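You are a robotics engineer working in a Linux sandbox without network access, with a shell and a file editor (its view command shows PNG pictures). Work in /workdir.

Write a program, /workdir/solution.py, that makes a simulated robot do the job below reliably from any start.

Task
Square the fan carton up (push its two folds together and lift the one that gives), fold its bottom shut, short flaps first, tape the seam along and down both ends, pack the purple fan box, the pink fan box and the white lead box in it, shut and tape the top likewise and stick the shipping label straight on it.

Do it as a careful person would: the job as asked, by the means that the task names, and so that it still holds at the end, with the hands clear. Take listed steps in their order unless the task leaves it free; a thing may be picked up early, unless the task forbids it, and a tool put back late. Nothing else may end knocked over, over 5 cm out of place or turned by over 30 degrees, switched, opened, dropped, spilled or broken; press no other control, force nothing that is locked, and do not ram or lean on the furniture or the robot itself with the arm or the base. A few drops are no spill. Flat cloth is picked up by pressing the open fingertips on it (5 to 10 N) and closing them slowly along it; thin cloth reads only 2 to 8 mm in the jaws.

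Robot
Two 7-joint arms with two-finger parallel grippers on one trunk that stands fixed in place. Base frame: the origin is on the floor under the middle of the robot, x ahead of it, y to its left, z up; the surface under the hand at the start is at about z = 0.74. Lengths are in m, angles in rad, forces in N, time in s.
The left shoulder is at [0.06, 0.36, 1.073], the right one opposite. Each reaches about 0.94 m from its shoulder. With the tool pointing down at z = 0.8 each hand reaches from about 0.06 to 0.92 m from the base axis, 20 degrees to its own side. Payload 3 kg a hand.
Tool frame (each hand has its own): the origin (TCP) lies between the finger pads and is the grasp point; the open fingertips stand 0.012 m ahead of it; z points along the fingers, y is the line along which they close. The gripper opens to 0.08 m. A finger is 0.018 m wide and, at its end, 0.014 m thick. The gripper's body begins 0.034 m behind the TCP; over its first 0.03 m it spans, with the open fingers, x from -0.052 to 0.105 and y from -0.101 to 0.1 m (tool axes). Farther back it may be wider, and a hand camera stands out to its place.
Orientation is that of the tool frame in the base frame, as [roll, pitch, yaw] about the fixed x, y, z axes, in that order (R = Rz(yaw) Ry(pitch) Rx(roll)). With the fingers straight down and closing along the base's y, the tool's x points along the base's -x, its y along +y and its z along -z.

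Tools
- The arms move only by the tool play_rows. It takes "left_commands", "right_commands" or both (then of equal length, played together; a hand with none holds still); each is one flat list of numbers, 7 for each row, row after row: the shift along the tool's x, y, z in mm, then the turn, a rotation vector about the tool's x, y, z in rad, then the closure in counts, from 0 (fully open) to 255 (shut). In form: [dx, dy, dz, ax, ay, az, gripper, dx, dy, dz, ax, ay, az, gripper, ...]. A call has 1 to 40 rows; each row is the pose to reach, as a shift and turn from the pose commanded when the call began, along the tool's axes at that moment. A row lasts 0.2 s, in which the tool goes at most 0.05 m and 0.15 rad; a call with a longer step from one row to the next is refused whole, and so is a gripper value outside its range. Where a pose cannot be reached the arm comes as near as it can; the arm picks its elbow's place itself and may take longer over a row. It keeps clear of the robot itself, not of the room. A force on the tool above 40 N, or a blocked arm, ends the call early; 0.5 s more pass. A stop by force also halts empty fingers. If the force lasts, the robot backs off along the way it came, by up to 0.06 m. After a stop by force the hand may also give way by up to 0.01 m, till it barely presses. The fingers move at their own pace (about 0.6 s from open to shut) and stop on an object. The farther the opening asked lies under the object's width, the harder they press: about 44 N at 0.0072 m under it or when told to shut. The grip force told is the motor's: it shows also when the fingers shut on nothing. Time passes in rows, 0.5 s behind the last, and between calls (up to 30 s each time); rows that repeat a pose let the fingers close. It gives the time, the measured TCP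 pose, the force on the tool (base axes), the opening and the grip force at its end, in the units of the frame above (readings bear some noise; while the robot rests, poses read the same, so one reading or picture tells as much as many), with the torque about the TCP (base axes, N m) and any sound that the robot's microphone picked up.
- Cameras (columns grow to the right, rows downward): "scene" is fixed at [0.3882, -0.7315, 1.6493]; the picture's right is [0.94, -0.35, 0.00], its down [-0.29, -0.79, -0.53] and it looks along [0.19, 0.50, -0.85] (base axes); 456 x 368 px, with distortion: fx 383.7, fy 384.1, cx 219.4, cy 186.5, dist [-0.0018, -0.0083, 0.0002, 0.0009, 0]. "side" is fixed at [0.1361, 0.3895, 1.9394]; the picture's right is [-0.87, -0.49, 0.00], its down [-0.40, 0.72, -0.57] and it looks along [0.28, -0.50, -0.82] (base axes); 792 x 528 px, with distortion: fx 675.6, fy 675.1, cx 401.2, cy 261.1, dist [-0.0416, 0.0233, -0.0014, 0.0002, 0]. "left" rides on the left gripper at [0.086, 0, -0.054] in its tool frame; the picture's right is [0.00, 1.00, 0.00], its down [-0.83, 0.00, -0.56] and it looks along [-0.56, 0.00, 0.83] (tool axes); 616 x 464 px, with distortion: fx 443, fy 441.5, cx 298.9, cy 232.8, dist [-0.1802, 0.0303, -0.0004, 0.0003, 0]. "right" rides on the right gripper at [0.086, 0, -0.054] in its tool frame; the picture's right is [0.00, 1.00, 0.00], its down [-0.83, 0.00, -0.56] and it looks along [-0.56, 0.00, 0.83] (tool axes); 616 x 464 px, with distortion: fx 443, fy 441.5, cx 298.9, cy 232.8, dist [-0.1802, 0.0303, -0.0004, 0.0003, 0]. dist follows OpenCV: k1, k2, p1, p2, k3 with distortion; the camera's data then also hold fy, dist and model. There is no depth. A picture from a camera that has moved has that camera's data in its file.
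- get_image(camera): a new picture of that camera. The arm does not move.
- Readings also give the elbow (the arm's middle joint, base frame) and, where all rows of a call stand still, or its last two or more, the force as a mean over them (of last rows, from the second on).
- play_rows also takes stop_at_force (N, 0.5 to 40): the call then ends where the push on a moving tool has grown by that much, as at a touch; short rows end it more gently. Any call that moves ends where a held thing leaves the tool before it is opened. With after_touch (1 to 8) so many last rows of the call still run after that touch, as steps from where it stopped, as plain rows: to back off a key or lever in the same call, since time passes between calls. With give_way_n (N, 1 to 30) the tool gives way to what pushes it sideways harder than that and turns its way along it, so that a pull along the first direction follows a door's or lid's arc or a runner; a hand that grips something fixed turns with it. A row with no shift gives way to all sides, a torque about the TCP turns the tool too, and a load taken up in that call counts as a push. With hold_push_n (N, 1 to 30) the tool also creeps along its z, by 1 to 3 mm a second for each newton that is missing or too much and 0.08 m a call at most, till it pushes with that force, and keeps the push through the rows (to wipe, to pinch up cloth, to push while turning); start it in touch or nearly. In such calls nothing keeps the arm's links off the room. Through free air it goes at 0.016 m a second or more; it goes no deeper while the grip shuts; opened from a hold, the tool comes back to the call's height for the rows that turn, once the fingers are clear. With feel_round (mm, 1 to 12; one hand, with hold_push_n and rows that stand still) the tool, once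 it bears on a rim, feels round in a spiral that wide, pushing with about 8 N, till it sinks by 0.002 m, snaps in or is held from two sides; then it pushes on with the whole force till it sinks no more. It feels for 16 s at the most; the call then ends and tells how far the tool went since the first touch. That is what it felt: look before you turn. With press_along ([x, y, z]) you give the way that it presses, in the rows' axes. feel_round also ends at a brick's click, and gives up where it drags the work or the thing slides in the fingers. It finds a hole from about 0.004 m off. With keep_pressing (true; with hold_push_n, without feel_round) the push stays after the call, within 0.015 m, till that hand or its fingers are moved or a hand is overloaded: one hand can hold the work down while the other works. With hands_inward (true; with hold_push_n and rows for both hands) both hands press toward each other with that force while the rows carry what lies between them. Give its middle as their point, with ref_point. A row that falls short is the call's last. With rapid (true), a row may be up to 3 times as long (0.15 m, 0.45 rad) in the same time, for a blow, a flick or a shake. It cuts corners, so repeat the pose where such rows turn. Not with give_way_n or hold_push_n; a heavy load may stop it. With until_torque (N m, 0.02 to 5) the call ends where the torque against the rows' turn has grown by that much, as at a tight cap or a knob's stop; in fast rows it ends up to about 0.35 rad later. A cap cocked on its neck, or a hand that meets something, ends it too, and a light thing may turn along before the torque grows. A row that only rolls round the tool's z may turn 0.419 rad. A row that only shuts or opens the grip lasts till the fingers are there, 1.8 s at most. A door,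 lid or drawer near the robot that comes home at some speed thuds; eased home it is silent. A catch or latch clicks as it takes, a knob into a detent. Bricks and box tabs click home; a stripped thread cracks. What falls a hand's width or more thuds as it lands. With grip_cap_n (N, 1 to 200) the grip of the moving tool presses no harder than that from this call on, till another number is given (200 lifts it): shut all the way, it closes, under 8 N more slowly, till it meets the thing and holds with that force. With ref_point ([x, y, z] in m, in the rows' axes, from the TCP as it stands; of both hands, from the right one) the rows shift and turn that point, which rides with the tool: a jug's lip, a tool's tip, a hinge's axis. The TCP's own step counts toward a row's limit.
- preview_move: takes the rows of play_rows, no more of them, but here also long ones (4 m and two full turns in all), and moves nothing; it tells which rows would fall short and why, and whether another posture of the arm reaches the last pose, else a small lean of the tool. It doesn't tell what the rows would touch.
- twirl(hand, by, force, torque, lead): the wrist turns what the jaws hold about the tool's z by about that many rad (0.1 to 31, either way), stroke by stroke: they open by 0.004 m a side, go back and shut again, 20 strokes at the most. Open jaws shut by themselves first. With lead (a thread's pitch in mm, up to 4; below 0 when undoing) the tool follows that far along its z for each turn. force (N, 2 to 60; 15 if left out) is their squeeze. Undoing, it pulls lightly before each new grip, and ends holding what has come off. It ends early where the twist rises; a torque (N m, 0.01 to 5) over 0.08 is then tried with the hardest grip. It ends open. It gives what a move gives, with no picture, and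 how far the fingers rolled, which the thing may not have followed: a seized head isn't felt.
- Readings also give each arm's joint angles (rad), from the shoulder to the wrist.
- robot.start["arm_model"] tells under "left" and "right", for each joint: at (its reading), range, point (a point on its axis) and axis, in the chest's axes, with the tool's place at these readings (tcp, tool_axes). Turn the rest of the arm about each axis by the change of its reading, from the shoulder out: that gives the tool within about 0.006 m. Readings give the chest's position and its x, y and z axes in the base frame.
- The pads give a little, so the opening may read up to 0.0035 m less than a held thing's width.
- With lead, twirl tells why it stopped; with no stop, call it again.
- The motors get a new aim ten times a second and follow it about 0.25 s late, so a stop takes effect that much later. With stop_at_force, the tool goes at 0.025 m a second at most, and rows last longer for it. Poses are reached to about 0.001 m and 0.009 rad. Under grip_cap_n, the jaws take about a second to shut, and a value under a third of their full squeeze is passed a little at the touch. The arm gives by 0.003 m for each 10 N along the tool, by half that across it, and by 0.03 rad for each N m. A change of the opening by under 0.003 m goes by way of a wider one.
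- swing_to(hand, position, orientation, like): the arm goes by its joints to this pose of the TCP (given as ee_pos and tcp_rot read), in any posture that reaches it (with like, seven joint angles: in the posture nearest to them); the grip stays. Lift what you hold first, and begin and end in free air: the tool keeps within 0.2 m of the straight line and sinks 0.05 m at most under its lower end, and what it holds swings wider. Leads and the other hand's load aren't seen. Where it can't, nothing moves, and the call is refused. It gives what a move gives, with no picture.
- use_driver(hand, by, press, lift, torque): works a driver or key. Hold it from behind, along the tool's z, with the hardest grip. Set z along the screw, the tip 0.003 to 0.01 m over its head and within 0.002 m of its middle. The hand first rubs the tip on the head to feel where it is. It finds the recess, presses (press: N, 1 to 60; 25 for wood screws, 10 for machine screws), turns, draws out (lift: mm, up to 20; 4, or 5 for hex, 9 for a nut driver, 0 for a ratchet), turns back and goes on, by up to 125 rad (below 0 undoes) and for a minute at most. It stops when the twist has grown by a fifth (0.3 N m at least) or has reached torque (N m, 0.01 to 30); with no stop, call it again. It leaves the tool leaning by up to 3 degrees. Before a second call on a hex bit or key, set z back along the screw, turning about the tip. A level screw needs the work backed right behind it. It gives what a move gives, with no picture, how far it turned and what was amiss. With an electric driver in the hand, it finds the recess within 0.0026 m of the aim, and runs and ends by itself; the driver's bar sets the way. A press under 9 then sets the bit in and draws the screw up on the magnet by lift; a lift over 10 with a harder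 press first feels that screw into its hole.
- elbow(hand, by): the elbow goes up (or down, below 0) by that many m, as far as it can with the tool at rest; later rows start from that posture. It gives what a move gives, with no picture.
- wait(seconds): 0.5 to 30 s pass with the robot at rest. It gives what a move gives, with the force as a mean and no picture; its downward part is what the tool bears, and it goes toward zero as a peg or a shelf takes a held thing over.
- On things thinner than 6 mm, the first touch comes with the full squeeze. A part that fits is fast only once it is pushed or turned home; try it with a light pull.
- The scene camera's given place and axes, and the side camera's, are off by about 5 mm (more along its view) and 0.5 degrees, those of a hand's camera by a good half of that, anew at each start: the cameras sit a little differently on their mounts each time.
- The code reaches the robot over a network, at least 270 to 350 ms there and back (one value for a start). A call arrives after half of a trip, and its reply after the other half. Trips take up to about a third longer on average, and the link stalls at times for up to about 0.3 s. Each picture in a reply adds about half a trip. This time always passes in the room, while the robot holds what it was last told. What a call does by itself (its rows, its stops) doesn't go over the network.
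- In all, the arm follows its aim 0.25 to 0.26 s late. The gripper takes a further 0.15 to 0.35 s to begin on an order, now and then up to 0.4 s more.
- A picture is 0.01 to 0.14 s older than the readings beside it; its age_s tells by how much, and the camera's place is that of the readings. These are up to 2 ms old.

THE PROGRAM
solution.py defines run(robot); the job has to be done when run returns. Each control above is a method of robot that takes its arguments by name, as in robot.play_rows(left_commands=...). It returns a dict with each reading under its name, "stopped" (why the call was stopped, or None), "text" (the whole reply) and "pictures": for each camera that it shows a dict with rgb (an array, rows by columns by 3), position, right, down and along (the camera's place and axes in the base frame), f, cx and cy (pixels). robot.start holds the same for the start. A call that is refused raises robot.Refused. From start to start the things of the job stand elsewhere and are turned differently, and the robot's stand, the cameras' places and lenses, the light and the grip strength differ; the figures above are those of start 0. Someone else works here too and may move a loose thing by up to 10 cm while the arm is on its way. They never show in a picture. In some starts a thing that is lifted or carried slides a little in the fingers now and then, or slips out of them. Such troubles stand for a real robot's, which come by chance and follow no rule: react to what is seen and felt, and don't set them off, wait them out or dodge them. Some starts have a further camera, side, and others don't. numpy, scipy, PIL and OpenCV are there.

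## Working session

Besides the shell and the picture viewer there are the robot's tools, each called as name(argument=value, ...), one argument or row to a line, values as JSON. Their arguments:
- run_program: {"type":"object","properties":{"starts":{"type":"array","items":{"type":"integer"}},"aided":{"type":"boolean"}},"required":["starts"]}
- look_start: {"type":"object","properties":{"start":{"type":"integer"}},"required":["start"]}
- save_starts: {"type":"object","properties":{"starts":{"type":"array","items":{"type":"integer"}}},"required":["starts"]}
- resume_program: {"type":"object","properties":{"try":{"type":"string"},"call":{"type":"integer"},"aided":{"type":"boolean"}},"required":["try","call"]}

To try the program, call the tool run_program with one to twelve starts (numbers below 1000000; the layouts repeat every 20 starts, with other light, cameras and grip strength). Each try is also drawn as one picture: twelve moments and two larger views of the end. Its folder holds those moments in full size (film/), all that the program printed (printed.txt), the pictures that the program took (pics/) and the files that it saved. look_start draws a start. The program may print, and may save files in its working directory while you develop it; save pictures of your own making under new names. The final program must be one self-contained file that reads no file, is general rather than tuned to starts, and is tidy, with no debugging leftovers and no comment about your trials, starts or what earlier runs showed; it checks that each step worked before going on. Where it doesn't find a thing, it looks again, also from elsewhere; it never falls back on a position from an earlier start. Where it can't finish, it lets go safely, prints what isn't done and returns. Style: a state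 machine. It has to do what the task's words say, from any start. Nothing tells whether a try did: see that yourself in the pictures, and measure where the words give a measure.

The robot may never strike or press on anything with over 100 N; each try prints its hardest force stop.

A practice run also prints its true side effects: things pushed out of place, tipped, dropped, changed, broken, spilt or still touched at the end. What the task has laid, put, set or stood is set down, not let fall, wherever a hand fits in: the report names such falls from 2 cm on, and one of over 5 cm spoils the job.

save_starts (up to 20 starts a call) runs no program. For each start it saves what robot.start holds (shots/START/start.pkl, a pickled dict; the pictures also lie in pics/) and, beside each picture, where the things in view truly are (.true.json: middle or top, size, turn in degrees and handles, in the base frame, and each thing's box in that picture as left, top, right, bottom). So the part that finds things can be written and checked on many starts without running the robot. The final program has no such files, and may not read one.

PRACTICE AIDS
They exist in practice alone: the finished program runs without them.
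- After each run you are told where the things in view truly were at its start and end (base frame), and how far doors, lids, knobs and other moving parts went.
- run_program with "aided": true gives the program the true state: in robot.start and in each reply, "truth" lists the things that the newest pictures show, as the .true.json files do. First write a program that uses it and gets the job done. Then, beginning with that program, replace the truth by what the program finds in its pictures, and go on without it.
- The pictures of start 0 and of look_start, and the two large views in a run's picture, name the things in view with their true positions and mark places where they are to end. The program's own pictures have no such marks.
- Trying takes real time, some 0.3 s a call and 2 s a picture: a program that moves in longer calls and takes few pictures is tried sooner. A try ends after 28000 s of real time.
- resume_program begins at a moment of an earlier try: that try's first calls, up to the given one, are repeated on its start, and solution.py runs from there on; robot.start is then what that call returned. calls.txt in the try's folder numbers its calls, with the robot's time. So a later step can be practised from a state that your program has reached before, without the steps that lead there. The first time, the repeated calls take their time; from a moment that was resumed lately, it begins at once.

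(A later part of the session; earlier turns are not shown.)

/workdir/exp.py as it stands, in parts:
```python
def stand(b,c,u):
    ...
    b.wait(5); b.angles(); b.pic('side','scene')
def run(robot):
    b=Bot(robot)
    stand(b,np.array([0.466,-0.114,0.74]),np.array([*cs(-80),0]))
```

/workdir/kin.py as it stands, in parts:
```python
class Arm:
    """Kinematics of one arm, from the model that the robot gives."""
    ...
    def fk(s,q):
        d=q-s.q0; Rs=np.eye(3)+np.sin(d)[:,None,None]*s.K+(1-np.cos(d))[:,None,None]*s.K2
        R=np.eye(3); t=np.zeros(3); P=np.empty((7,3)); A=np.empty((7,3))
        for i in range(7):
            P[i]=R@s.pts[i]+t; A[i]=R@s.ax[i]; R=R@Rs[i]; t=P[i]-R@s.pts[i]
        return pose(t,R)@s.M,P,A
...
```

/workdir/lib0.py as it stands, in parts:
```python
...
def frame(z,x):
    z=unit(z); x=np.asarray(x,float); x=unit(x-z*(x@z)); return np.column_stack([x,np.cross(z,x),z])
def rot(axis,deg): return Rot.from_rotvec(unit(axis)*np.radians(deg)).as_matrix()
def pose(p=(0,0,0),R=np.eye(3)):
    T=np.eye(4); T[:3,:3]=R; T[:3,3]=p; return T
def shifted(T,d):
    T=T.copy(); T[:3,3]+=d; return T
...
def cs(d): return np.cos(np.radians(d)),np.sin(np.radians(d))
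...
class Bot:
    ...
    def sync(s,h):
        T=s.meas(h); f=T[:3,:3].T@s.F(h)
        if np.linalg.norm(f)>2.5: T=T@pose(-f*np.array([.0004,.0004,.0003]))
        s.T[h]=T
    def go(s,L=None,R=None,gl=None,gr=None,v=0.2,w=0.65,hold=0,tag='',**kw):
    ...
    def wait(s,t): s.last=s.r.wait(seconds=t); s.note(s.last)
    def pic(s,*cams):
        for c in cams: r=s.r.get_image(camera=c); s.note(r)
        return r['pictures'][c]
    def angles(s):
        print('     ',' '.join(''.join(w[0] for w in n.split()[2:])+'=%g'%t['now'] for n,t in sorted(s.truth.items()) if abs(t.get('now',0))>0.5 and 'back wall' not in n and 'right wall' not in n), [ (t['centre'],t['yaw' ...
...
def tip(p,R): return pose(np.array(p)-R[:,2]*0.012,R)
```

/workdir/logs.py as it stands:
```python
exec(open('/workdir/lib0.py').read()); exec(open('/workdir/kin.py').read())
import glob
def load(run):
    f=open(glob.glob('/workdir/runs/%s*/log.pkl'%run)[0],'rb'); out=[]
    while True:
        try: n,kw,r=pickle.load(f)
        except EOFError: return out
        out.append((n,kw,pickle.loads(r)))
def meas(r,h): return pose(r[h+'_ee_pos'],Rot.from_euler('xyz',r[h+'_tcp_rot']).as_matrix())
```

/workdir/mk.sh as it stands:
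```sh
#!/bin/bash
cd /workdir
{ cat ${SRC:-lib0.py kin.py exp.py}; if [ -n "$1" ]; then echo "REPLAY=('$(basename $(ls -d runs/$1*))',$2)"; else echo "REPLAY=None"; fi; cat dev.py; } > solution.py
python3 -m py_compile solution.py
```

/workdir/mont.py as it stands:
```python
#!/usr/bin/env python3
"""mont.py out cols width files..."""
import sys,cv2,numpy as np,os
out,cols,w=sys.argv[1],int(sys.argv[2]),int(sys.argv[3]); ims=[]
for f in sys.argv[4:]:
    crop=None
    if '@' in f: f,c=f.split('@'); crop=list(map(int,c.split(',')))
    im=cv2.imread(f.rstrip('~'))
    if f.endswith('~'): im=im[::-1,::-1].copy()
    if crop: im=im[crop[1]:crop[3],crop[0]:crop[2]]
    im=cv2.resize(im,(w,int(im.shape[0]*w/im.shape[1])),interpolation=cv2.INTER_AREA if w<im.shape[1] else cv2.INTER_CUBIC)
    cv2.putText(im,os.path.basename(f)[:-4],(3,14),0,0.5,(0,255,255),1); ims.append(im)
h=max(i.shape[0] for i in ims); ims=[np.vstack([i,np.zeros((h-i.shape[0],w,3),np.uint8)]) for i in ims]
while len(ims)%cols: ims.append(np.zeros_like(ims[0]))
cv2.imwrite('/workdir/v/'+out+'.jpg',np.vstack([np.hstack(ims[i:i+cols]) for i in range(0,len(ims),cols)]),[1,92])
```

View /workdir/v/g.png

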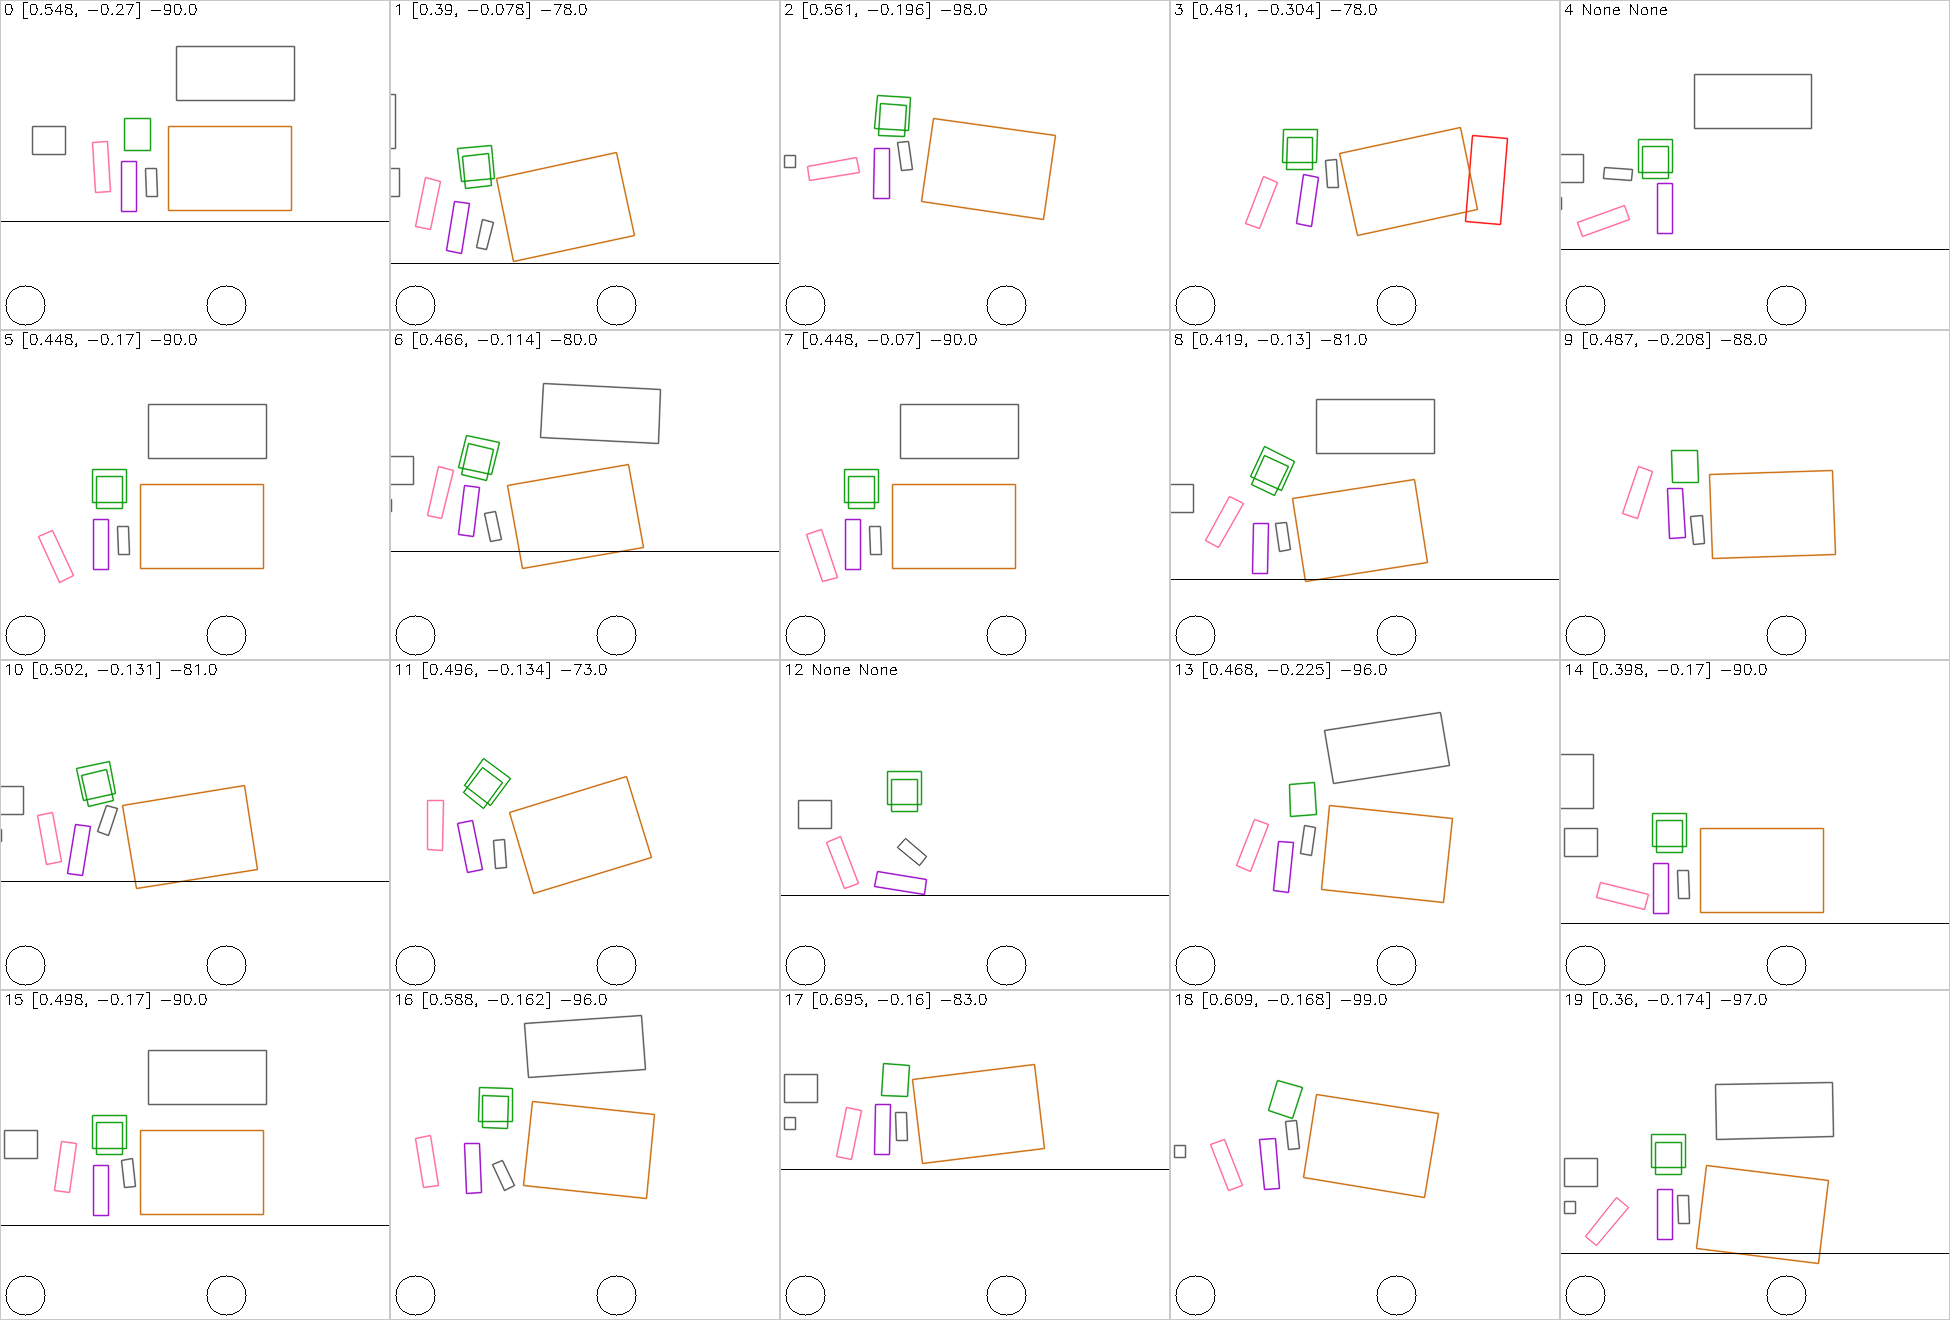

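```bash
cd /workdir; python3 - <<'EOF'
s=open('exp.py').read()
s=s[:s.index('def run(robot)')]+'''
def hv(yaw): return np.array([*cs(yaw),0])
def state(b):
    b.wait(0.5); b.pic('side'); T=b.truth; f=T['fan carton']; th=T['fan carton left wall']['now']
    a=hv(f['yaw']); m=(np.array(T['fan carton left wall']['centre'])+T['fan carton right wall']['centre'])/2
    print('carton',m,f['yaw'],th); b.angles(); m[2]=0.74
    return m,f['yaw'],th
def joints(b): print(b.last['left_joint angles'],b.last['right_joint angles'])
def square(b,goal,gyaw):
    m,yaw,th=state(b)
    def pin(m,yaw,th,h):
        a=hv(yaw); s=hv(yaw+th)
        return pose(m-0.1217*a+h*Z,frame(-Z,-s)),pose(m+0.1217*a+h*Z,frame(-Z,-s))
    L,R=pin(m,yaw,th,0.36)
    b.go(L=shifted(b.T['left'],Z*0.17),R=shifted(b.T['right'],Z*0.17))
    b.r.swing_to(hand='left',position=list(L[:3,3]+Y*0.1),orientation=list(Rot.from_matrix(L[:3,:3]).as_euler('xyz')),like=[0,0.2,0,2,0,1,0]); b.wait(0.5); b.sync('left')
    b.go(L=L,R=R,gl=100,gr=100); joints(b)
    L,R=pin(m,yaw,th,0.285); b.go(L=L,R=R,v=0.1); b.go(gl=255,gr=255,hold=2,tag='pinch'); b.angles()
    P=[pin(m,yaw,th,0.295)]+[pin(m+(goal-m)*s,yaw+(gyaw-yaw)*s,th+(90-th)*s,0.295) for s in (0.25,0.5,0.75,1)]
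    b.go(L=[p[0] for p in P],R=[p[1] for p in P],v=0.08,w=0.3,hold=3,tag='sq'); b.angles()
    L,R=pin(goal,gyaw,90,0.285); b.go(L=L,R=R,v=0.04,tag='down'); b.go(gl=100,gr=100,hold=2); b.angles()
    L,R=pin(goal,gyaw,90,0.33); b.go(L=L,R=R); return state(b)
def fold(b,m,yaw,half,hinge,phis,off,sgn=1):
    a=hv(yaw); s=hv(yaw+90)*sgn
    def at(phi,r,out=0):
        d=half+0.002+out-r*cs(phi)[1]+0.054+0.002*cs(phi)[0]; h=hinge+r*cs(phi)[0]+0.002*cs(phi)[1]
        return tip(m-d*a+h*Z+off*s,frame(-Z,-s)),tip(m+d*a+h*Z+off*s,frame(-Z,-s))
    L,R=at(0,0.125,0.02); b.go(L=L,R=R,gl=0,gr=0); joints(b)
    P=[at(0,0.08,0.02)]+[at(p,np.interp(p,[0,45,90,135],[0.08,0.07,0.055,0.042])) for p in phis]
    b.go(L=[p[0] for p in P],R=[p[1] for p in P],v=0.06,hold=5,tag='folded'); b.angles(); b.pic('side'); b.angles()
def run(robot):
    b=Bot(robot)
    stand(b,np.array([0.466,-0.114,0.74]),np.array([*cs(-80),0]))
    m,yaw,th=square(b,np.array([0.53,-0.19,0.74]),-135)
    fold(b,m,yaw,0.12,0.197,range(0,136,15),0.025)
    b.go(L=shifted(b.T['left'],Z*0.2),R=shifted(b.T['right'],Z*0.2),v=0.1); b.angles()
    b.wait(3); m,yaw,th=state(b)
    fold(b,m,yaw+90,0.10,0.201,range(0,91,15),0,1)
    b.go(L=shifted(b.T['left'],Z*0.15),R=shifted(b.T['right'],Z*0.15),v=0.1); b.angles()
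    b.wait(3); m,yaw,th=state(b)
'''
open('exp.py','w').write(s)
EOF
./mk.sh 017 22
```

```text
(no output)
```

resume_program(
  try="017_start6",
  call=22,
  aided=true,
)

```text
start 6: the program ran to its end; ended at 116 s after 28 calls; force stops 1, the hardest at 54 N; side effects: pk carton back bottom is still touched; pk carton front bottom is still touched; picture: runs/018_start6/film.png
truly, at the start (base frame, m): fan carton middle [0.466, -0.114, 0.742], turned -80.0 degrees; purple fan box middle [0.504, 0.168, 0.778], turned -97.0 degrees; fan carton inside top [0.422, -0.122, 0.843], turned -80.0 degrees; pink fan box middle [0.569, 0.271, 0.778], turned 77.0 degrees; white lead box middle [0.448, 0.082, 0.76], turned -79.0 degrees; shipping label middle [0.679, 0.138, 0.815], turned -103.0 degrees; fan carton back top flap middle [0.601, -0.292, 0.753], turned to 0.0 degrees (shut 90.0, open 0.0); label feeder middle [0.704, 0.132, 0.777], turned -103.0 degrees; leaflet middle [0.853, -0.303, 0.873], turned -93.0 degrees; fan carton back wall middle [0.502, -0.31, 0.753], turned to 178.0 degrees (shut 90.0, open 0.0); fan carton front top flap middle [0.566, -0.096, 0.742], turned to 0.0 degrees (shut 90.0, open 0.0); fan carton left top flap middle [0.558, -0.077, 0.749], turned to 0.0 degrees (shut 90.0, open 0.0); new impeller middle [0.523, 0.465, 0.752], turned -90.0 degrees; fan carton left wall middle [0.462, -0.094, 0.749], turned to 2.0 degrees (shut 90.0, open 0.0); red scrap tray middle [0.648, 0.425, 0.755], turned -90.0 degrees; fan carton back bottom flap middle [0.402, -0.328, 0.753], turned to 0.0 degrees (shut 90.0, open 0.0)
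truly, at the end (base frame, m): fan carton middle [0.463, -0.122, 1.04], turned -135.0 degrees; purple fan box middle [0.504, 0.168, 0.778], turned -97.0 degrees; fan carton inside top [0.534, -0.194, 1.086], turned -135.0 degrees; pink fan box middle [0.569, 0.271, 0.778], turned 77.0 degrees; white lead box middle [0.448, 0.082, 0.76], turned -79.0 degrees; shipping label middle [0.679, 0.138, 0.815], turned -103.0 degrees; fan carton back bottom flap middle [0.595, -0.256, 1.142], turned to 16.6 degrees (shut 90.0, open 0.0); fan carton front bottom flap middle [0.472, -0.132, 1.14], turned to 16.6 degrees (shut 90.0, open 0.0); fan carton back wall middle [0.606, -0.267, 1.043], turned to 90.1 degrees (shut 90.0, open 0.0); fan carton left bottom flap middle [0.585, -0.144, 1.095], turned to 82.6 degrees (shut 90.0, open 0.0); fan carton right bottom flap middle [0.483, -0.244, 1.095], turned to 82.6 degrees (shut 90.0, open 0.0); fan carton left wall middle [0.621, -0.109, 1.041], turned to 89.9 degrees (shut 90.0, open 0.0); fan carton right wall middle [0.448, -0.281, 1.042], turned to 89.9 degrees (shut 90.0, open 0.0); fan carton back top flap middle [0.607, -0.267, 0.941], turned to 0.5 degrees (shut 90.0, open 0.0); fan carton front top flap middle [0.464, -0.124, 0.939], turned to 0.4 degrees (shut 90.0, open 0.0); fan carton left top flap middle [0.622, -0.11, 0.944], turned to 0.0 degrees (shut 90.0, open 0.0)
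truly, parts that move: fan carton back top flap turns from 90 (shut) to 0 (open) degrees: 0 at the start, 0 to 1.2 on the way, 0.5 at the end; fan carton back wall turns from 90 (shut) to 0 (open) degrees: 178 at the start, 45 to 178 on the way, 90.1 at the end; fan carton front top flap turns from 90 (shut) to 0 (open) degrees: 0 at the start, -0.1 to 0.5 on the way, 0.4 at the end; fan carton left top flap turns from 90 (shut) to 0 (open) degrees: 0 at the start, 0 to 0 on the way, 0 at the end; fan carton left wall turns from 90 (shut) to 0 (open) degrees: 2 at the start, 2 to 135 on the way, 89.9 at the end; fan carton back bottom flap turns from 90 (shut) to 0 (open) degrees: 0 at the start, 0 to 16.6 on the way, 16.6 at the end; fan carton left bottom flap turns from 90 (shut) to 0 (open) degrees: 0 at the start, 0 to 147 on the way, 82.6 at the end; fan carton front bottom flap turns from 90 (shut) to 0 (open) degrees: 0 at the start, 0 to 16.6 on the way, 16.6 at the end
=1.1 lw=90 [([0.458, -0.117, 0.902], -135.0, 90)]
#32 [78] down L [0.617, -0.104, 1.025] e1/0 F[0.1, 0.0, -0.8] g3.3 R [0.444, -0.275, 1.026] e2/0 F[-0.3, -0.8, -0.1] g3.1
#33 [80]  L [0.617, -0.104, 1.025] e1/0 F[-0.1, 0.7, -0.6] g48.6 R [0.445, -0.276, 1.026] e1/0 F[0.3, -0.6, 0.1] g48.5
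#33       btf=1.2 lw=90.1 [([0.458, -0.117, 0.891], -135.0, 90)]
#34 [81]  L [0.617, -0.105, 1.069] e1/0 F[0.3, -0.5, -1.0] g48.6 R [0.444, -0.276, 1.071] e1/0 F[-0.1, -1.1, -0.6] g48.5
#36 carton [ 0.531 -0.189  0.891] -135.0 90.1
#36       btf=1.2 lw=90.1 [([0.458, -0.117, 0.891], -135.0, 90)]
#37 [85]  L [0.688, -0.066, 1.075] e2/0 F[-0.2, 1.1, 0.3] g79.5 R [0.409, -0.347, 1.075] e1/0 F[0.4, -0.2, -0.3] g79.9
#37 [0.419, 0.796, 0.34, 0.902, -0.246, 1.473, -0.103] [-0.496, -0.712, 0.483, 2.646, 0.337, 1.166, 0.529]
#38 [91] folded L [0.649, -0.107, 0.922] e4/0 F[-2.2, -3.4, 3.3] g80.0 R [0.449, -0.307, 0.924] e5/0 F[3.4, 3.6, 2.7] g79.9
#38       btf=1 lbf=146.8 lw=90.1 rbf=144.3 [([0.458, -0.117, 0.891], -135.0, 90)]
#39       btf=1 lbf=147 lw=90.1 rbf=144.3 [([0.458, -0.117, 0.891], -135.0, 90)]
#40 [95]  L [0.651, -0.104, 1.122] e2/0 F[-0.4, -0.7, 0.5] g79.5 R [0.447, -0.309, 1.122] e2/0 F[1.2, -1.0, 0.3] g79.9
#40       btf=1 lbf=82.2 lw=89.7 rbf=80.9 [([0.458, -0.116, 0.891], -135.0, 90)]
#43 carton [ 0.53   -0.1885  0.891 ] -135.0 89.7
#43       btf=1 lbf=82.2 lw=89.7 rbf=80.9 [([0.458, -0.116, 0.891], -135.0, 90)]
#44 [104]  L [0.405, -0.062, 1.077] e1/1 F[-0.3, 0.1, 0.1] g79.5 R [0.656, -0.312, 1.08] e3/1 F[0.5, 0.4, 0.2] g79.9
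#44 [0.581, -0.017, 0.305, 2.073, -0.002, 1.077, 1.674] [-0.414, 0.168, 0.525, 1.859, -0.096, 1.138, -0.651]
#45    !! stopped in row 11 (left hand): the force on the tool passed its limit at 54 N (the readings are from after the stop); the commanded pose is now the measured one
#45 [108] folded L [0.437, -0.096, 1.029] e0/0 F[-4.6, 4.5, 1.0] g74.4 R [0.63, -0.29, 1.03] e0/0 F[6.2, -6.1, 2.2] g78.5
#45       bbf=13.4 btf=1 fbf=14.4 lbf=82.1 lw=89.9 rbf=81.2 [([0.46, -0.12, 0.891], -135.0, 90)]
#46       bbf=13.7 btf=0.7 fbf=14.7 lbf=82.1 lw=89.9 rbf=81.3 [([0.46, -0.119, 0.891], -135.0, 90)]
#47 [111]  L [0.438, -0.098, 1.177] e2/1 F[-7.0, 7.8, -1.1] g78.0 R [0.629, -0.29, 1.18] e0/0 F[7.7, -7.0, -1.4] g78.5
#47       bbf=15.1 fbf=15.4 lbf=82.2 lw=89.9 rbf=81.8 [([0.463, -0.122, 1.04], -135.0, 89)]
#50 carton [ 0.5345 -0.195   1.0415] -135.0 89.9
#50       bbf=16.5 fbf=16.5 lbf=82.6 lw=89.9 rbf=82.6 [([0.463, -0.122, 1.04], -135.0, 89)]
```

```bash
cd /workdir; head -12 runs/018*/printed.txt | cut -c1-220; P=runs/018_start6/pics; ./mont.py g 3 500 $(ls $P/*side.png | tail -n 6 | sed 's/$/@130,0,650,400/')
```

```text
#24 carton [ 0.474 -0.165  0.891] -129.0 113.2
#24       btf=0.7 lw=113.2 [([0.376, -0.137, 0.891], -129.0, 90)]
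#25 [59]  L [0.436, 0.024, 1.122] e2/0 F[0.4, -0.1, 0.3] g39.7 R [0.505, -0.39, 1.122] e2/0 F[-0.3, -0.4, -0.6] g39.1
#28 [68]  L [0.551, -0.07, 1.101] e1/0 F[-0.8, -0.1, -0.4] g48.6 R [0.399, -0.258, 1.101] e2/0 F[-0.8, 0.1, 0.8] g49.1
#28 [0.421, 0.323, 0.351, 1.583, -0.117, 1.255, 0.518] [-0.295, -0.73, 0.504, 2.578, 0.34, 1.244, 0.253]
#29 [70]  L [0.55, -0.072, 1.025] e1/0 F[-0.9, -1.0, 0.4] g48.6 R [0.398, -0.26, 1.026] e1/0 F[0.2, -0.1, 0.2] g49.1
#30 [72] pinch L [0.55, -0.071, 1.025] e1/0 F[-0.2, 0.8, 0.4] g3.3 R [0.398, -0.26, 1.026] e1/0 F[-0.8, -2.1, 0.2] g3.1
#30       btf=1.1 lw=113.2 rbf=0.7 [([0.376, -0.138, 0.891], -129.0, 90)]
#31 [76] sq L [0.617, -0.103, 1.035] e1/0 F[-0.8, 0.7, -0.8] g3.3 R [0.444, -0.275, 1.037] e2/0 F[0.5, -1.0, -1.4] g3.1
#31       btf=1.1 lw=90 [([0.458, -0.117, 0.902], -135.0, 90)]
#32 [78] down L [0.617, -0.104, 1.025] e1/0 F[0.1, 0.0, -0.8] g3.3 R [0.444, -0.275, 1.026] e2/0 F[-0.3, -0.8, -0.1] g3.1
#33 [80]  L [0.617, -0.104, 1.025] e1/0 F[-0.1, 0.7, -0.6] g48.6 R [0.445, -0.276, 1.026] e1/0 F[0.3, -0.6, 0.1] g48.5
```

View /workdir/v/g.jpg

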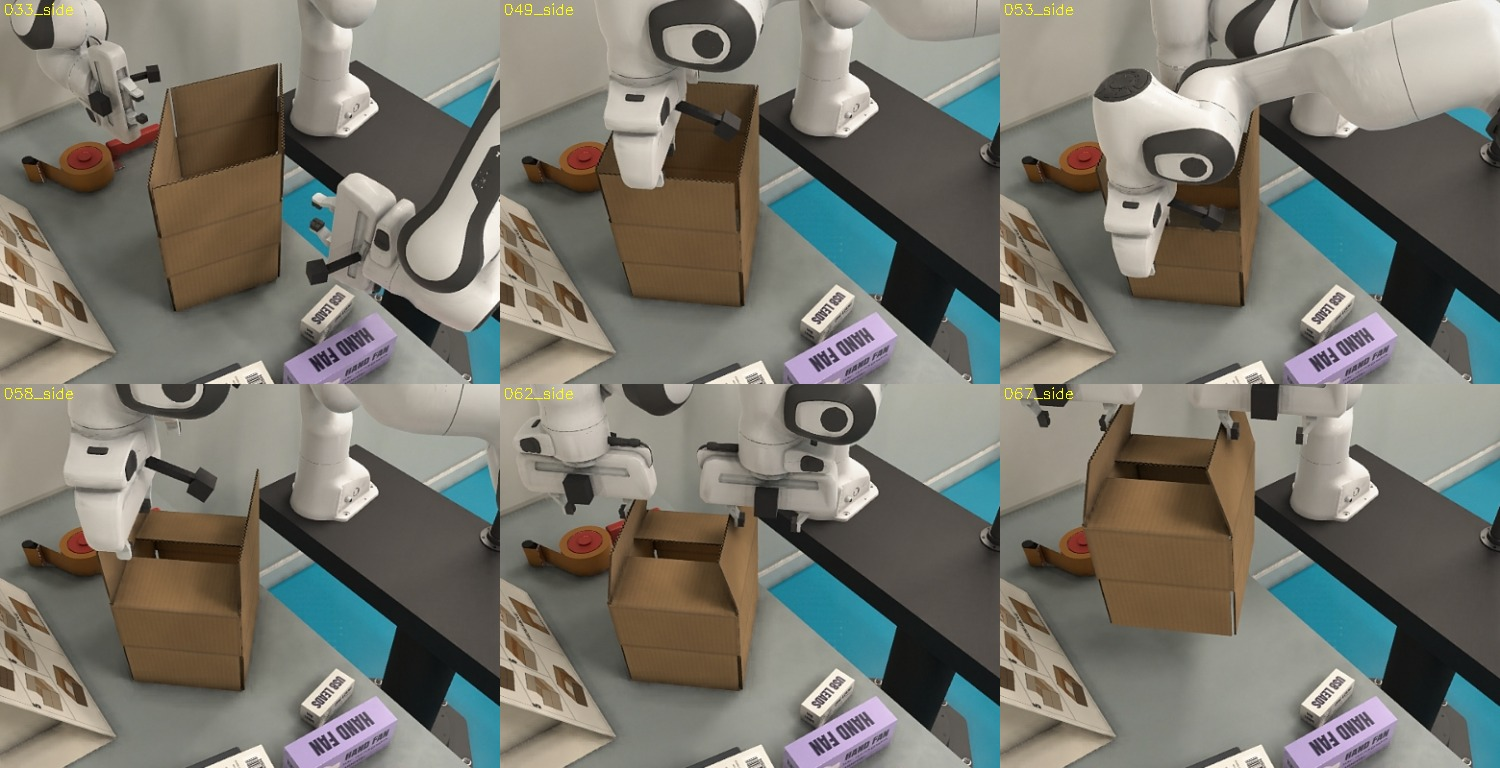

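```bash
cd /workdir
python3 - <<'EOF'
s=open('exp.py').read()
s=s[:s.index('def square(b')]+'''
def at(p,R,tool): return pose(np.array(p)-R@tool,R)
def swing(b,h,T,like):
    b.last=b.r.swing_to(hand=h,position=list(T[:3,3]),orientation=list(Rot.from_matrix(T[:3,:3]).as_euler('xyz')),like=like); b.sync(h)
def square(b,goal,gyaw):
    m,yaw,th=state(b)
    def pin(m,yaw,th,h):
        a=hv(yaw); s=hv(yaw+th)
        return pose(m-0.1018*s+0.05*a+h*Z,frame(-Z,a)),pose(m+0.1018*s-0.05*a+h*Z,frame(-Z,a))
    L,R=pin(m,yaw,th,0.36)
    b.go(L=shifted(b.T['left'],Z*0.17),R=shifted(b.T['right'],Z*0.17))
    swing(b,'left',shifted(L,Y*0.1),[0,0.2,0,2,0,1,-1])
    b.go(L=L,R=R,gl=100,gr=100); joints(b)
    L,R=pin(m,yaw,th,0.289); b.go(L=L,R=R,v=0.1); b.go(gl=255,gr=255,hold=2,tag='pinch'); b.angles()
    P=[pin(m,yaw,th,0.299)]+[pin(m+(goal-m)*s,yaw+(gyaw-yaw)*s,th+(90-th)*s,0.299) for s in (0.25,0.5,0.75,1)]
    b.go(L=[p[0] for p in P],R=[p[1] for p in P],v=0.08,w=0.3,hold=3,tag='sq'); b.angles()
    L,R=pin(goal,gyaw,90,0.289); b.go(L=L,R=R,v=0.04,tag='down'); b.go(gl=100,gr=100,hold=2)
    L,R=pin(goal,gyaw,90,0.34); b.go(L=L,R=R); return state(b)
def arc(h,n,phi,r): 
    c,s=cs(phi); return h+r*(s*n+c*Z)+0.002*(s*Z-c*n)
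def shut(b,m,e,H):
    s=np.cross(Z,e); P=lambda x,y,z: m+x*e+y*s+z*Z
    RL=rot(e,-25)@frame(-Z,-s); RR=rot(s,20)@frame(-Z,-s)
    sg=np.sign(RL[:,1]@e)
    L=lambda phi,r,out=0: at(arc(P(-0.1218,0.022,H-0.004),e,phi,r)-out*e,RL,[-0.009,-sg*0.04,0.012])
    R=lambda phi,r,out=0: at(arc(P(0.1218,-0.03,H-0.004),-e,phi,r)+out*e,RR,[0,-sg*0.054,0.012])
    b.go(L=L(0,0.135,0.015),R=R(0,0.135,0.015),gl=0,gr=0,tag='over'); joints(b)
    seq=[(0,0),(8,12),(18,30),(30,50),(45,68),(60,82),(75,92),(85,95),(94,95)]
    b.go(L=[L(0,0.083,0.015)]+[L(p,0.082) for p,q in seq],R=[R(0,0.078,0.015)]+[R(q,np.interp(q,[0,45,90],[0.078,0.07,0.05])) for p,q in seq],v=0.06,hold=2,tag='short'); b.angles(); b.pic('side')
    RA=rot(e,15)@frame(-Z,-e); sa=np.sign(RA[:,1]@s)
    A=lambda phi,r,out=0: at(arc(P(0.07,-0.1018,H),s,phi,r)-out*s,RA,[0,sa*0.054,0.012])
    up=shifted(b.T['right'],0.06*e+0.14*Z)
    b.go(R=[up,shifted(A(0,0.14,0.03),0.05*e),A(0,0.078,0.02)],tag='A'); joints(b); b.angles()
    b.go(R=[A(q,np.interp(q,[0,45,90],[0.078,0.07,0.055])) for q in range(0,89,11)],v=0.06,hold=2,tag='long A'); b.angles(); b.pic('side')
    RB=frame(-Z,-e)
    B=lambda phi,r,out=0: at(arc(P(-0.09,0.1018,H),-s,phi,r)+out*s,RB,[0,sa*0.04,0.012])
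    up=shifted(b.T['left'],-0.15*RL[:,2]-0.05*e)
    b.go(L=[up,B(0,0.14,0.025),B(0,0.075,0.025)],tag='B'); joints(b); b.angles()
    b.go(L=[B(q,np.interp(q,[0,45,90],[0.075,0.07,0.062])) for q in range(0,91,10)],v=0.06,hold=2,tag='long B'); b.angles()
    b.go(L=shifted(b.T['left'],-0.003*Z),v=0.02,hold=2); b.angles()
    b.go(R=shifted(b.T['right'],0.1*Z-0.1*s)); b.pic('side'); b.angles()
def run(robot):
    b=Bot(robot)
    stand(b,np.array([0.466,-0.114,0.74]),np.array([*cs(-80),0]))
    m,yaw,th=square(b,np.array([0.53,-0.19,0.74]),-170)
    shut(b,m,-hv(yaw),0.203)
'''
open('exp.py','w').write(s)
EOF
./mk.sh 017 22
```

```text
(no output)
```

resume_program(
  try="017_start6",
  call=22,
  aided=true,
)

```text
start 6: the program ran to its end; ended at 113 s after 24 calls; force stops 3, the hardest at 56 N; side effects: pk carton right bottom is still touched; picture: runs/019_start6/film.png
truly, at the start (base frame, m): fan carton middle [0.466, -0.114, 0.742], turned -80.0 degrees; purple fan box middle [0.504, 0.168, 0.778], turned -97.0 degrees; fan carton inside top [0.422, -0.122, 0.843], turned -80.0 degrees; pink fan box middle [0.569, 0.271, 0.778], turned 77.0 degrees; white lead box middle [0.448, 0.082, 0.76], turned -79.0 degrees; shipping label middle [0.679, 0.138, 0.815], turned -103.0 degrees; fan carton back top flap middle [0.601, -0.292, 0.753], turned to 0.0 degrees (shut 90.0, open 0.0); label feeder middle [0.704, 0.132, 0.777], turned -103.0 degrees; leaflet middle [0.853, -0.303, 0.873], turned -93.0 degrees; fan carton back wall middle [0.502, -0.31, 0.753], turned to 178.0 degrees (shut 90.0, open 0.0); fan carton front top flap middle [0.566, -0.096, 0.742], turned to 0.0 degrees (shut 90.0, open 0.0); fan carton left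 top flap middle [0.558, -0.077, 0.749], turned to 0.0 degrees (shut 90.0, open 0.0); new impeller middle [0.523, 0.465, 0.752], turned -90.0 degrees; fan carton left wall middle [0.462, -0.094, 0.749], turned to 2.0 degrees (shut 90.0, open 0.0); red scrap tray middle [0.648, 0.425, 0.755], turned -90.0 degrees; fan carton back bottom flap middle [0.402, -0.328, 0.753], turned to 0.0 degrees (shut 90.0, open 0.0)
truly, at the end (base frame, m): fan carton middle [0.628, -0.218, 0.891], turned 177.0 degrees; purple fan box middle [0.504, 0.168, 0.778], turned -97.0 degrees; fan carton inside top [0.621, -0.32, 0.934], turned 177.0 degrees; pink fan box middle [0.569, 0.271, 0.778], turned 77.0 degrees; white lead box middle [0.448, 0.082, 0.76], turned -79.0 degrees; shipping label middle [0.679, 0.138, 0.815], turned -103.0 degrees; fan carton front bottom flap middle [0.627, -0.22, 0.993], turned to 0.3 degrees (shut 90.0, open 0.0); fan carton right bottom flap middle [0.498, -0.314, 0.987], turned to 1.0 degrees (shut 90.0, open 0.0); fan carton back bottom flap middle [0.613, -0.377, 0.962], turned to 62.7 degrees (shut 90.0, open 0.0); fan carton back wall middle [0.61, -0.421, 0.888], turned to 91.6 degrees (shut 90.0, open 0.0); fan carton right wall middle [0.497, -0.312, 0.89], turned to 88.4 degrees (shut 90.0, open 0.0); fan carton left bottom flap middle [0.739, -0.328, 0.987], turned to 1.1 degrees (shut 90.0, open 0.0); fan carton left wall middle [0.74, -0.327, 0.89], turned to 88.4 degrees (shut 90.0, open 0.0); fan carton back top flap middle [0.611, -0.405, 0.788], turned to 15.7 degrees (shut 90.0, open 0.0); fan carton right top flap middle [0.498, -0.31, 0.792], turned to 0.7 degrees (shut 90.0, open 0.0); fan carton front top flap middle [0.628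, -0.215, 0.79], turned to -1.2 degrees (shut 90.0, open 0.0)
truly, parts that move: fan carton back top flap turns from 90 (shut) to 0 (open) degrees: 0 at the start, 0 to 15.7 on the way, 15.7 at the end; fan carton back wall turns from 90 (shut) to 0 (open) degrees: 178 at the start, 66.8 to 178 on the way, 91.6 at the end; fan carton front top flap turns from 90 (shut) to 0 (open) degrees: 0 at the start, -1.2 to 0.1 on the way, -1.2 at the end; fan carton left top flap turns from 90 (shut) to 0 (open) degrees: 0 at the start, -1.2 to 1 on the way, 1 at the end; fan carton left wall turns from 90 (shut) to 0 (open) degrees: 2 at the start, 2 to 113.2 on the way, 88.4 at the end; fan carton back bottom flap turns from 90 (shut) to 0 (open) degrees: 0 at the start, -1.6 to 89.4 on the way, 62.7 at the end; fan carton left bottom flap turns from 90 (shut) to 0 (open) degrees: 0 at the start, -6.8 to 6.6 on the way, 1.1 at the end; fan carton right bottom flap turns from 90 (shut) to 0 (open) degrees: -0 at the start, -2.6 to 1.1 on the way, 1 at the end
 [0.596, -0.282, 1.077] e3/0 F[0.2, -0.2, -0.5] g48.4
#35 carton [ 0.583 -0.277  0.891] 171.0 89.4
#35       bbf=35.9 btf=3.1 lbf=-1 ltf=-1.1 lw=89.4 [([0.6, -0.177, 0.891], 171.0, 90)]
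#36    !! right hand out of reach, approached as far as the arm can: row 11 (row 11: the arm is stretched; short by 0.008 m and 0.052 rad)
#36 [90] over L [0.488, -0.243, 1.087] e2/0 F[-0.3, -0.6, 0.5] g80.0 R [0.762, -0.335, 1.063] e9/3 F[1.0, -0.9, -0.5] g79.8
#36 [-1.431, -0.808, 1.927, 1.445, 1.185, 1.293, 1.794] [-0.204, 1.096, 0.85, 0.461, -0.621, 2.04, -1.182]
#37    !! stopped in row 12 (right hand): the force on the tool passed its limit at 56 N (the readings are from after the stop); the commanded pose is now the measured one
#37 [93] short L [0.499, -0.255, 1.032] e0/0 F[-11.2, 0.8, 0.9] g80.0 R [0.739, -0.34, 1.01] e0/0 F[9.2, -3.3, -1.6] g78.5
#37       bbf=36.1 btf=3.1 lbf=6.6 ltf=-1.1 lw=83 rbf=-2.6 rtf=1.1 [([0.608, -0.188, 0.892], 172.0, 90)]
#39    !! right hand out of reach, approached as far as the arm can: row 2 (row 2: the arm is stretched; short by 0.016 m and 0.0 rad)
#39 [95] A R [0.76, -0.339, 1.066] e192/89 F[-0.1, -0.6, -0.2] g80.2
#39 [-1.527, -0.899, 2.007, 1.391, 1.253, 1.281, 1.737] [-0.195, 1.11, 0.874, 0.426, -0.661, 2.063, -1.227]
#39       bbf=35.8 btf=3.1 lbf=1.1 ltf=0.9 lw=86.5 rbf=-0.8 rtf=1 [([0.64, -0.197, 0.891], 175.0, 90)]
#40 [102] long A R [0.638, -0.389, 0.946] e2/0 F[0.8, 1.6, 5.3] g80.2
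#40       bbf=88.6 btf=7.7 lbf=1.1 ltf=0.9 lw=88 rbf=-1.5 rtf=1 [([0.637, -0.203, 0.891], 174.0, 90)]
#42 [107] B L [0.514, -0.173, 1.049] e20/3 F[0.7, -0.2, 30.6] g80.0
#42 [-1.492, -0.792, 2.005, 1.438, 0.754, 1.332, 0.337] [-0.925, 0.363, 0.848, 2.11, -0.007, 0.775, 0.051]
#42       bbf=89.4 btf=8.1 lbf=1.1 ltf=0.9 lw=88.1 rtf=1 [([0.637, -0.203, 0.891], 174.0, 90)]
#43    !! stopped in row 6 (left hand): the force on the tool passed its limit at 42 N (the readings are from after the stop); the commanded pose is now the measured one
#43 [109] long B L [0.516, -0.197, 1.049] e0/0 F[-1.5, 0.3, 4.9] g77.1
#43       bbf=87.5 btf=15.2 lbf=1.1 ltf=1 lw=88.1 rbf=0.7 rtf=0.7 [([0.628, -0.216, 0.891], 177.0, 91)]
#44 [111]  L [0.517, -0.197, 1.049] e3/0 F[0.1, 3.6, 8.5] g79.3
#44       bbf=87.5 btf=15.5 lbf=1.1 ltf=1 lw=88.2 rbf=1.1 rtf=0.7 [([0.628, -0.217, 0.891], 177.0, 91)]
#45 [112]  R [0.62, -0.488, 1.046] e2/0 F[0.5, 0.3, 0.1] g80.2
#46       bbf=62.7 btf=15.7 ftf=-1.2 lbf=1.1 ltf=1 lw=88.4 rbf=1 rtf=0.7 [([0.628, -0.218, 0.891], 177.0, 91)]
```

```bash
cd /workdir; head -14 runs/019*/printed.txt | cut -c1-220; P=runs/019_start6/pics; ./mont.py g 4 380 runs/019_start6/film/0[0-7]*.png
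```

```text
#24 carton [ 0.474 -0.165  0.891] -129.0 113.2
#24       btf=0.7 lw=113.2 [([0.376, -0.137, 0.891], -129.0, 90)]
#25 [59]  L [0.435, 0.026, 1.122] e1/0 F[0.3, -0.1, 0.4] g39.7 R [0.506, -0.391, 1.122] e2/0 F[-0.4, -0.4, -0.5] g39.1
#27    !! left hand out of reach, approached as far as the arm can: row 14 (row 14: the arm would meet the other arm; short by 0.007 m and 0.0 rad) | right hand out of reach, approached as far as the arm can: row 14 (row
#27 [69]  L [0.344, -0.168, 1.1] e8/0 F[-0.8, -0.4, -0.7] g48.5 R [0.599, -0.166, 1.101] e12/6 F[0.2, 0.1, 0.6] g49.1
#27 [-0.967, -1.323, 1.239, 1.714, 1.262, 1.854, 1.262] [-0.972, 0.309, 1.408, 1.897, -0.229, 1.215, -0.354]
#28    !! left hand out of reach, approached as far as the arm can: row 1 (row 1: the arm would meet the other arm; short by 0.01 m and 0.0 rad)
#28 [71]  L [0.344, -0.169, 1.092] e64/0 F[-0.4, -0.3, -0.3] g48.5 R [0.599, -0.164, 1.084] e56/4 F[-0.1, -0.3, 0.1] g49.1
#29 [73] pinch L [0.344, -0.169, 1.092] e0/0 F[1.7, -0.4, -0.8] g0.0 R [0.599, -0.163, 1.084] e0/0 F[-1.1, -0.4, -0.3] g0.1
#29       btf=1 lbf=1.2 lw=108.7 [([0.381, -0.133, 0.891], -128.0, 90)]
#30    !! stopped in row 7 (left hand): the force on the tool passed its limit at 43 N (the readings are from after the stop); the commanded pose is now the measured one
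#30 [75] sq L [0.346, -0.174, 1.056] e0/0 F[0.3, -1.2, 3.5] g0.0 R [0.611, -0.163, 1.055] e0/0 F[-2.0, -3.0, 8.4] g0.1
#30       bbf=-1.6 btf=2.4 fbf=-1.1 lbf=1.2 lw=100.7 [([0.397, -0.127, 0.892], -124.0, 90)]
#31 [81] down L [0.463, -0.097, 1.028] e2/0 F[0.3, -0.3, 0.3] g0.0 R [0.599, -0.28, 1.028] e3/0 F[2.0, 1.3, 5.4] g0.1
```

View /workdir/v/g.jpg

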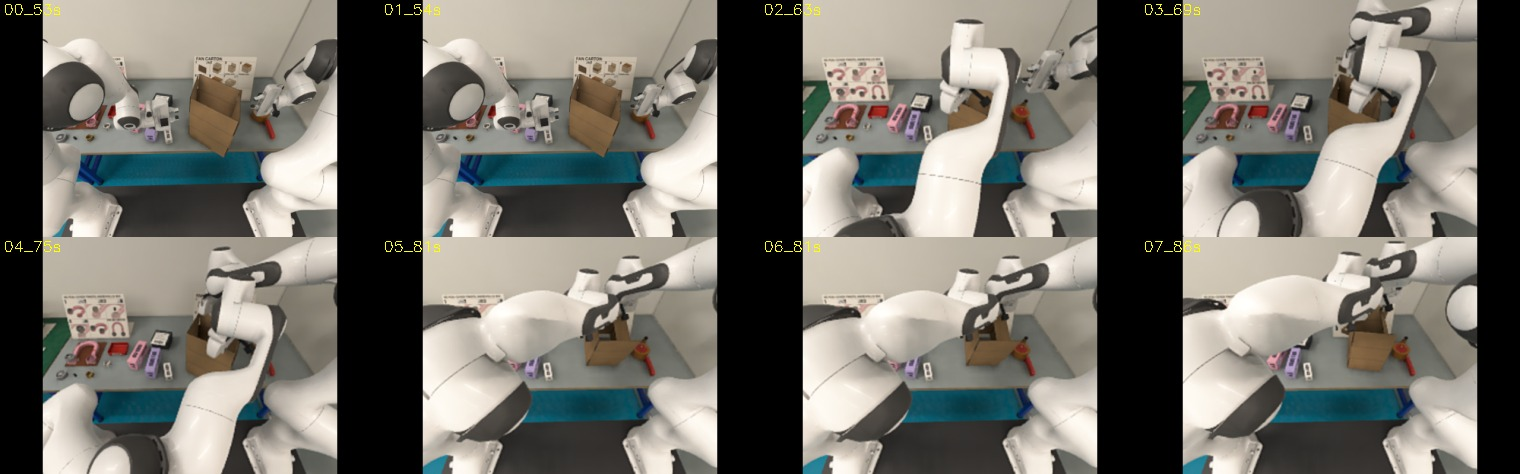

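```bash
cd /workdir; python3 - <<'EOF'
exec(open('/workdir/logs.py').read())
L=load('019'); A={h:Arm(L[0][2],h) for h in ('left','right')}
for i in (25,26,27,28):
    n,kw,r=L[i]; print(i,n,r['left_joint angles'],r['left_elbow'],r['right_joint angles'],r['right_elbow'])
    print('   ',[l for l in r['text'].split('\n') if not l.startswith(('t:','left_','right_','chest','left joints','right joints','stops so far','head'))])
    print('    wrists',A['left'].fk(np.array(r['left_joint angles']))[1][5],A['right'].fk(np.array(r['right_joint angles']))[1][5])
L=load('018')
for i in (25,26,27,28,31,37,44):
    n,kw,r=L[i]; print(i,n,r['left_joint angles'],r['left_elbow'],r['right_joint angles'],r['right_elbow'])
L=load('017')
for i in (1,2,4,5,8,10,12,19):
    n,kw,r=L[i]; print(i,n,r['left_joint angles'],r['left_elbow'],r['right_joint angles'],r['right_elbow'])
EOF
```

```text
25 play_rows [-1.581, 0.578, 2.138, 2.602, 1.929, 0.702, 2.068] [0.1273, 0.4962, 1.3629] [-0.365, 0.194, -0.171, 2.072, 1.096, 2.112, -0.838] [0.1881, -0.4245, 1.3663]
    []
    wrists [0.3572 0.2211 1.2002] [ 0.4833 -0.6054  1.186 ]
26 swing_to [-0.855, -1.368, 1.147, 2.005, 1.199, 1.854, 1.079] [-0.0822, 0.0808, 1.1703] [-0.365, 0.192, -0.171, 2.073, 1.096, 2.112, -0.838] [0.1881, -0.4245, 1.3663]
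    []
    wrists [ 0.2582 -0.0588  1.3068] [ 0.483  -0.6053  1.1866]
27 play_rows [-0.967, -1.323, 1.239, 1.714, 1.262, 1.854, 1.262] [-0.0471, 0.0705, 1.1783] [-0.972, 0.309, 1.408, 1.897, -0.229, 1.215, -0.354] [0.1889, -0.4043, 1.3707]
    ['left hand out of reach, approached as far as the arm can: row 14 (row 14: the arm would meet the other arm; short by 0.007 m and 0.0 rad)', 'right hand out of reach, approached as far as the arm can: row 14 (row 14: the arm would meet the other arm; short by 0.015 m and 0.105 rad)']
    wrists [ 0.2621 -0.137   1.307 ] [ 0.5329 -0.2256  1.3081]
28 play_rows [-0.962, -1.332, 1.248, 1.726, 1.271, 1.843, 1.26] [-0.0483, 0.0702, 1.1731] [-0.96, 0.339, 1.408, 1.932, -0.288, 1.171, -0.312] [0.1918, -0.4097, 1.3662]
    ['left hand out of reach, approached as far as the arm can: row 1 (row 1: the arm would meet the other arm; short by 0.01 m and 0.0 rad)']
    wrists [ 0.2618 -0.1377  1.2994] [ 0.531  -0.2227  1.2906]
25 play_rows [-1.58, 0.571, 2.14, 2.601, 1.934, 0.705, 2.068] [0.1273, 0.4942, 1.3639] [-0.365, 0.188, -0.169, 2.077, 1.096, 2.11, -0.838] [0.1871, -0.4245, 1.3663]
26 swing_to [0.3, 0.117, 0.307, 1.852, -0.035, 1.182, 0.344] [0.1618, 0.3008, 1.3783] [-0.365, 0.188, -0.169, 2.077, 1.096, 2.11, -0.838] [0.1871, -0.4245, 1.3663]
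27 wait [0.3, 0.117, 0.307, 1.852, -0.035, 1.182, 0.344] [0.1615, 0.2999, 1.3794] [-0.365, 0.188, -0.169, 2.077, 1.096, 2.11, -0.838] [0.1871, -0.4245, 1.3663]
28 play_rows [0.421, 0.323, 0.351, 1.583, -0.117, 1.255, 0.518] [0.206, 0.2626, 1.3482] [-0.295, -0.73, 0.504, 2.578, 0.34, 1.244, 0.253] [-0.08, -0.2752, 1.3568]
31 play_rows [0.428, 0.627, 0.379, 1.299, -0.236, 1.257, 0.026] [0.2718, 0.231, 1.2825] [-0.478, -0.548, 0.67, 2.594, 0.384, 1.026, 0.695] [-0.0142, -0.2672, 1.3772]
37 play_rows [0.419, 0.796, 0.34, 0.902, -0.246, 1.473, -0.103] [0.3035, 0.2198, 1.2366] [-0.496, -0.712, 0.483, 2.646, 0.337, 1.166, 0.529] [-0.0564, -0.2541, 1.3595]
44 play_rows [0.581, -0.017, 0.305, 2.073, -0.002, 1.077, 1.674] [0.1079, 0.2996, 1.3904] [-0.414, 0.168, 0.525, 1.859, -0.096, 1.138, -0.651] [0.1875, -0.3737, 1.3744]
1 play_rows [-1.021, -0.984, 1.677, 2.262, 1.147, 1.136, 1.733] [-0.01, 0.088, 1.2394] [-0.08, 0.07, -0.103, 2.485, 0.017, 0.586, -1.944] [0.1651, -0.3794, 1.3793]
2 play_rows [-1.222, -1.131, 2.033, 2.192, 1.429, 0.958, 1.62] [0.0249, 0.0516, 1.1768] [-0.126, 0.466, -0.042, 2.447, 0.089, 0.23, -1.991] [0.2754, -0.3917, 1.3182]
4 play_rows [-1.23, -1.136, 2.033, 2.169, 1.419, 0.962, 1.646] [0.0291, 0.0499, 1.1735] [-0.061, 0.23, -0.065, 2.517, 0.035, 0.393, -1.902] [0.2112, -0.3751, 1.3617]
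5 play_rows [-1.122, -0.667, 1.826, 2.325, 2.086, 1.0, 1.063] [0.0388, 0.1342, 1.3089] [-0.117, 0.014, 0.059, 2.449, 0.796, 1.04, -2.353] [0.1458, -0.3675, 1.3887]
8 play_rows [-1.279, -0.525, 1.909, 2.45, 2.519, 1.477, 0.684] [0.0833, 0.1657, 1.3326] [-0.295, 0.286, -0.007, 2.276, 1.162, 1.822, -2.615] [0.2191, -0.4107, 1.3501]
10 play_rows [-1.651, -0.232, 2.299, 2.438, 2.384, 1.272, 2.066] [0.1321, 0.2395, 1.3676] [-0.253, 0.246, -0.065, 2.313, 1.169, 1.843, -1.044] [0.2097, -0.4043, 1.3601]
12 play_rows [-1.761, -0.586, 2.426, 2.398, 2.552, 1.553, 2.033] [0.1553, 0.1451, 1.3033] [-0.206, 0.525, -0.094, 2.229, 1.161, 1.782, -1.239] [0.2837, -0.4147, 1.3067]
19 play_rows [-1.721, -0.297, 2.157, 2.655, 2.248, 1.567, 1.972] [0.1487, 0.2358, 1.3644] [-0.347, 0.517, -0.171, 2.056, 1.026, 1.972, -1.141] [0.2692, -0.4516, 1.3085]
```

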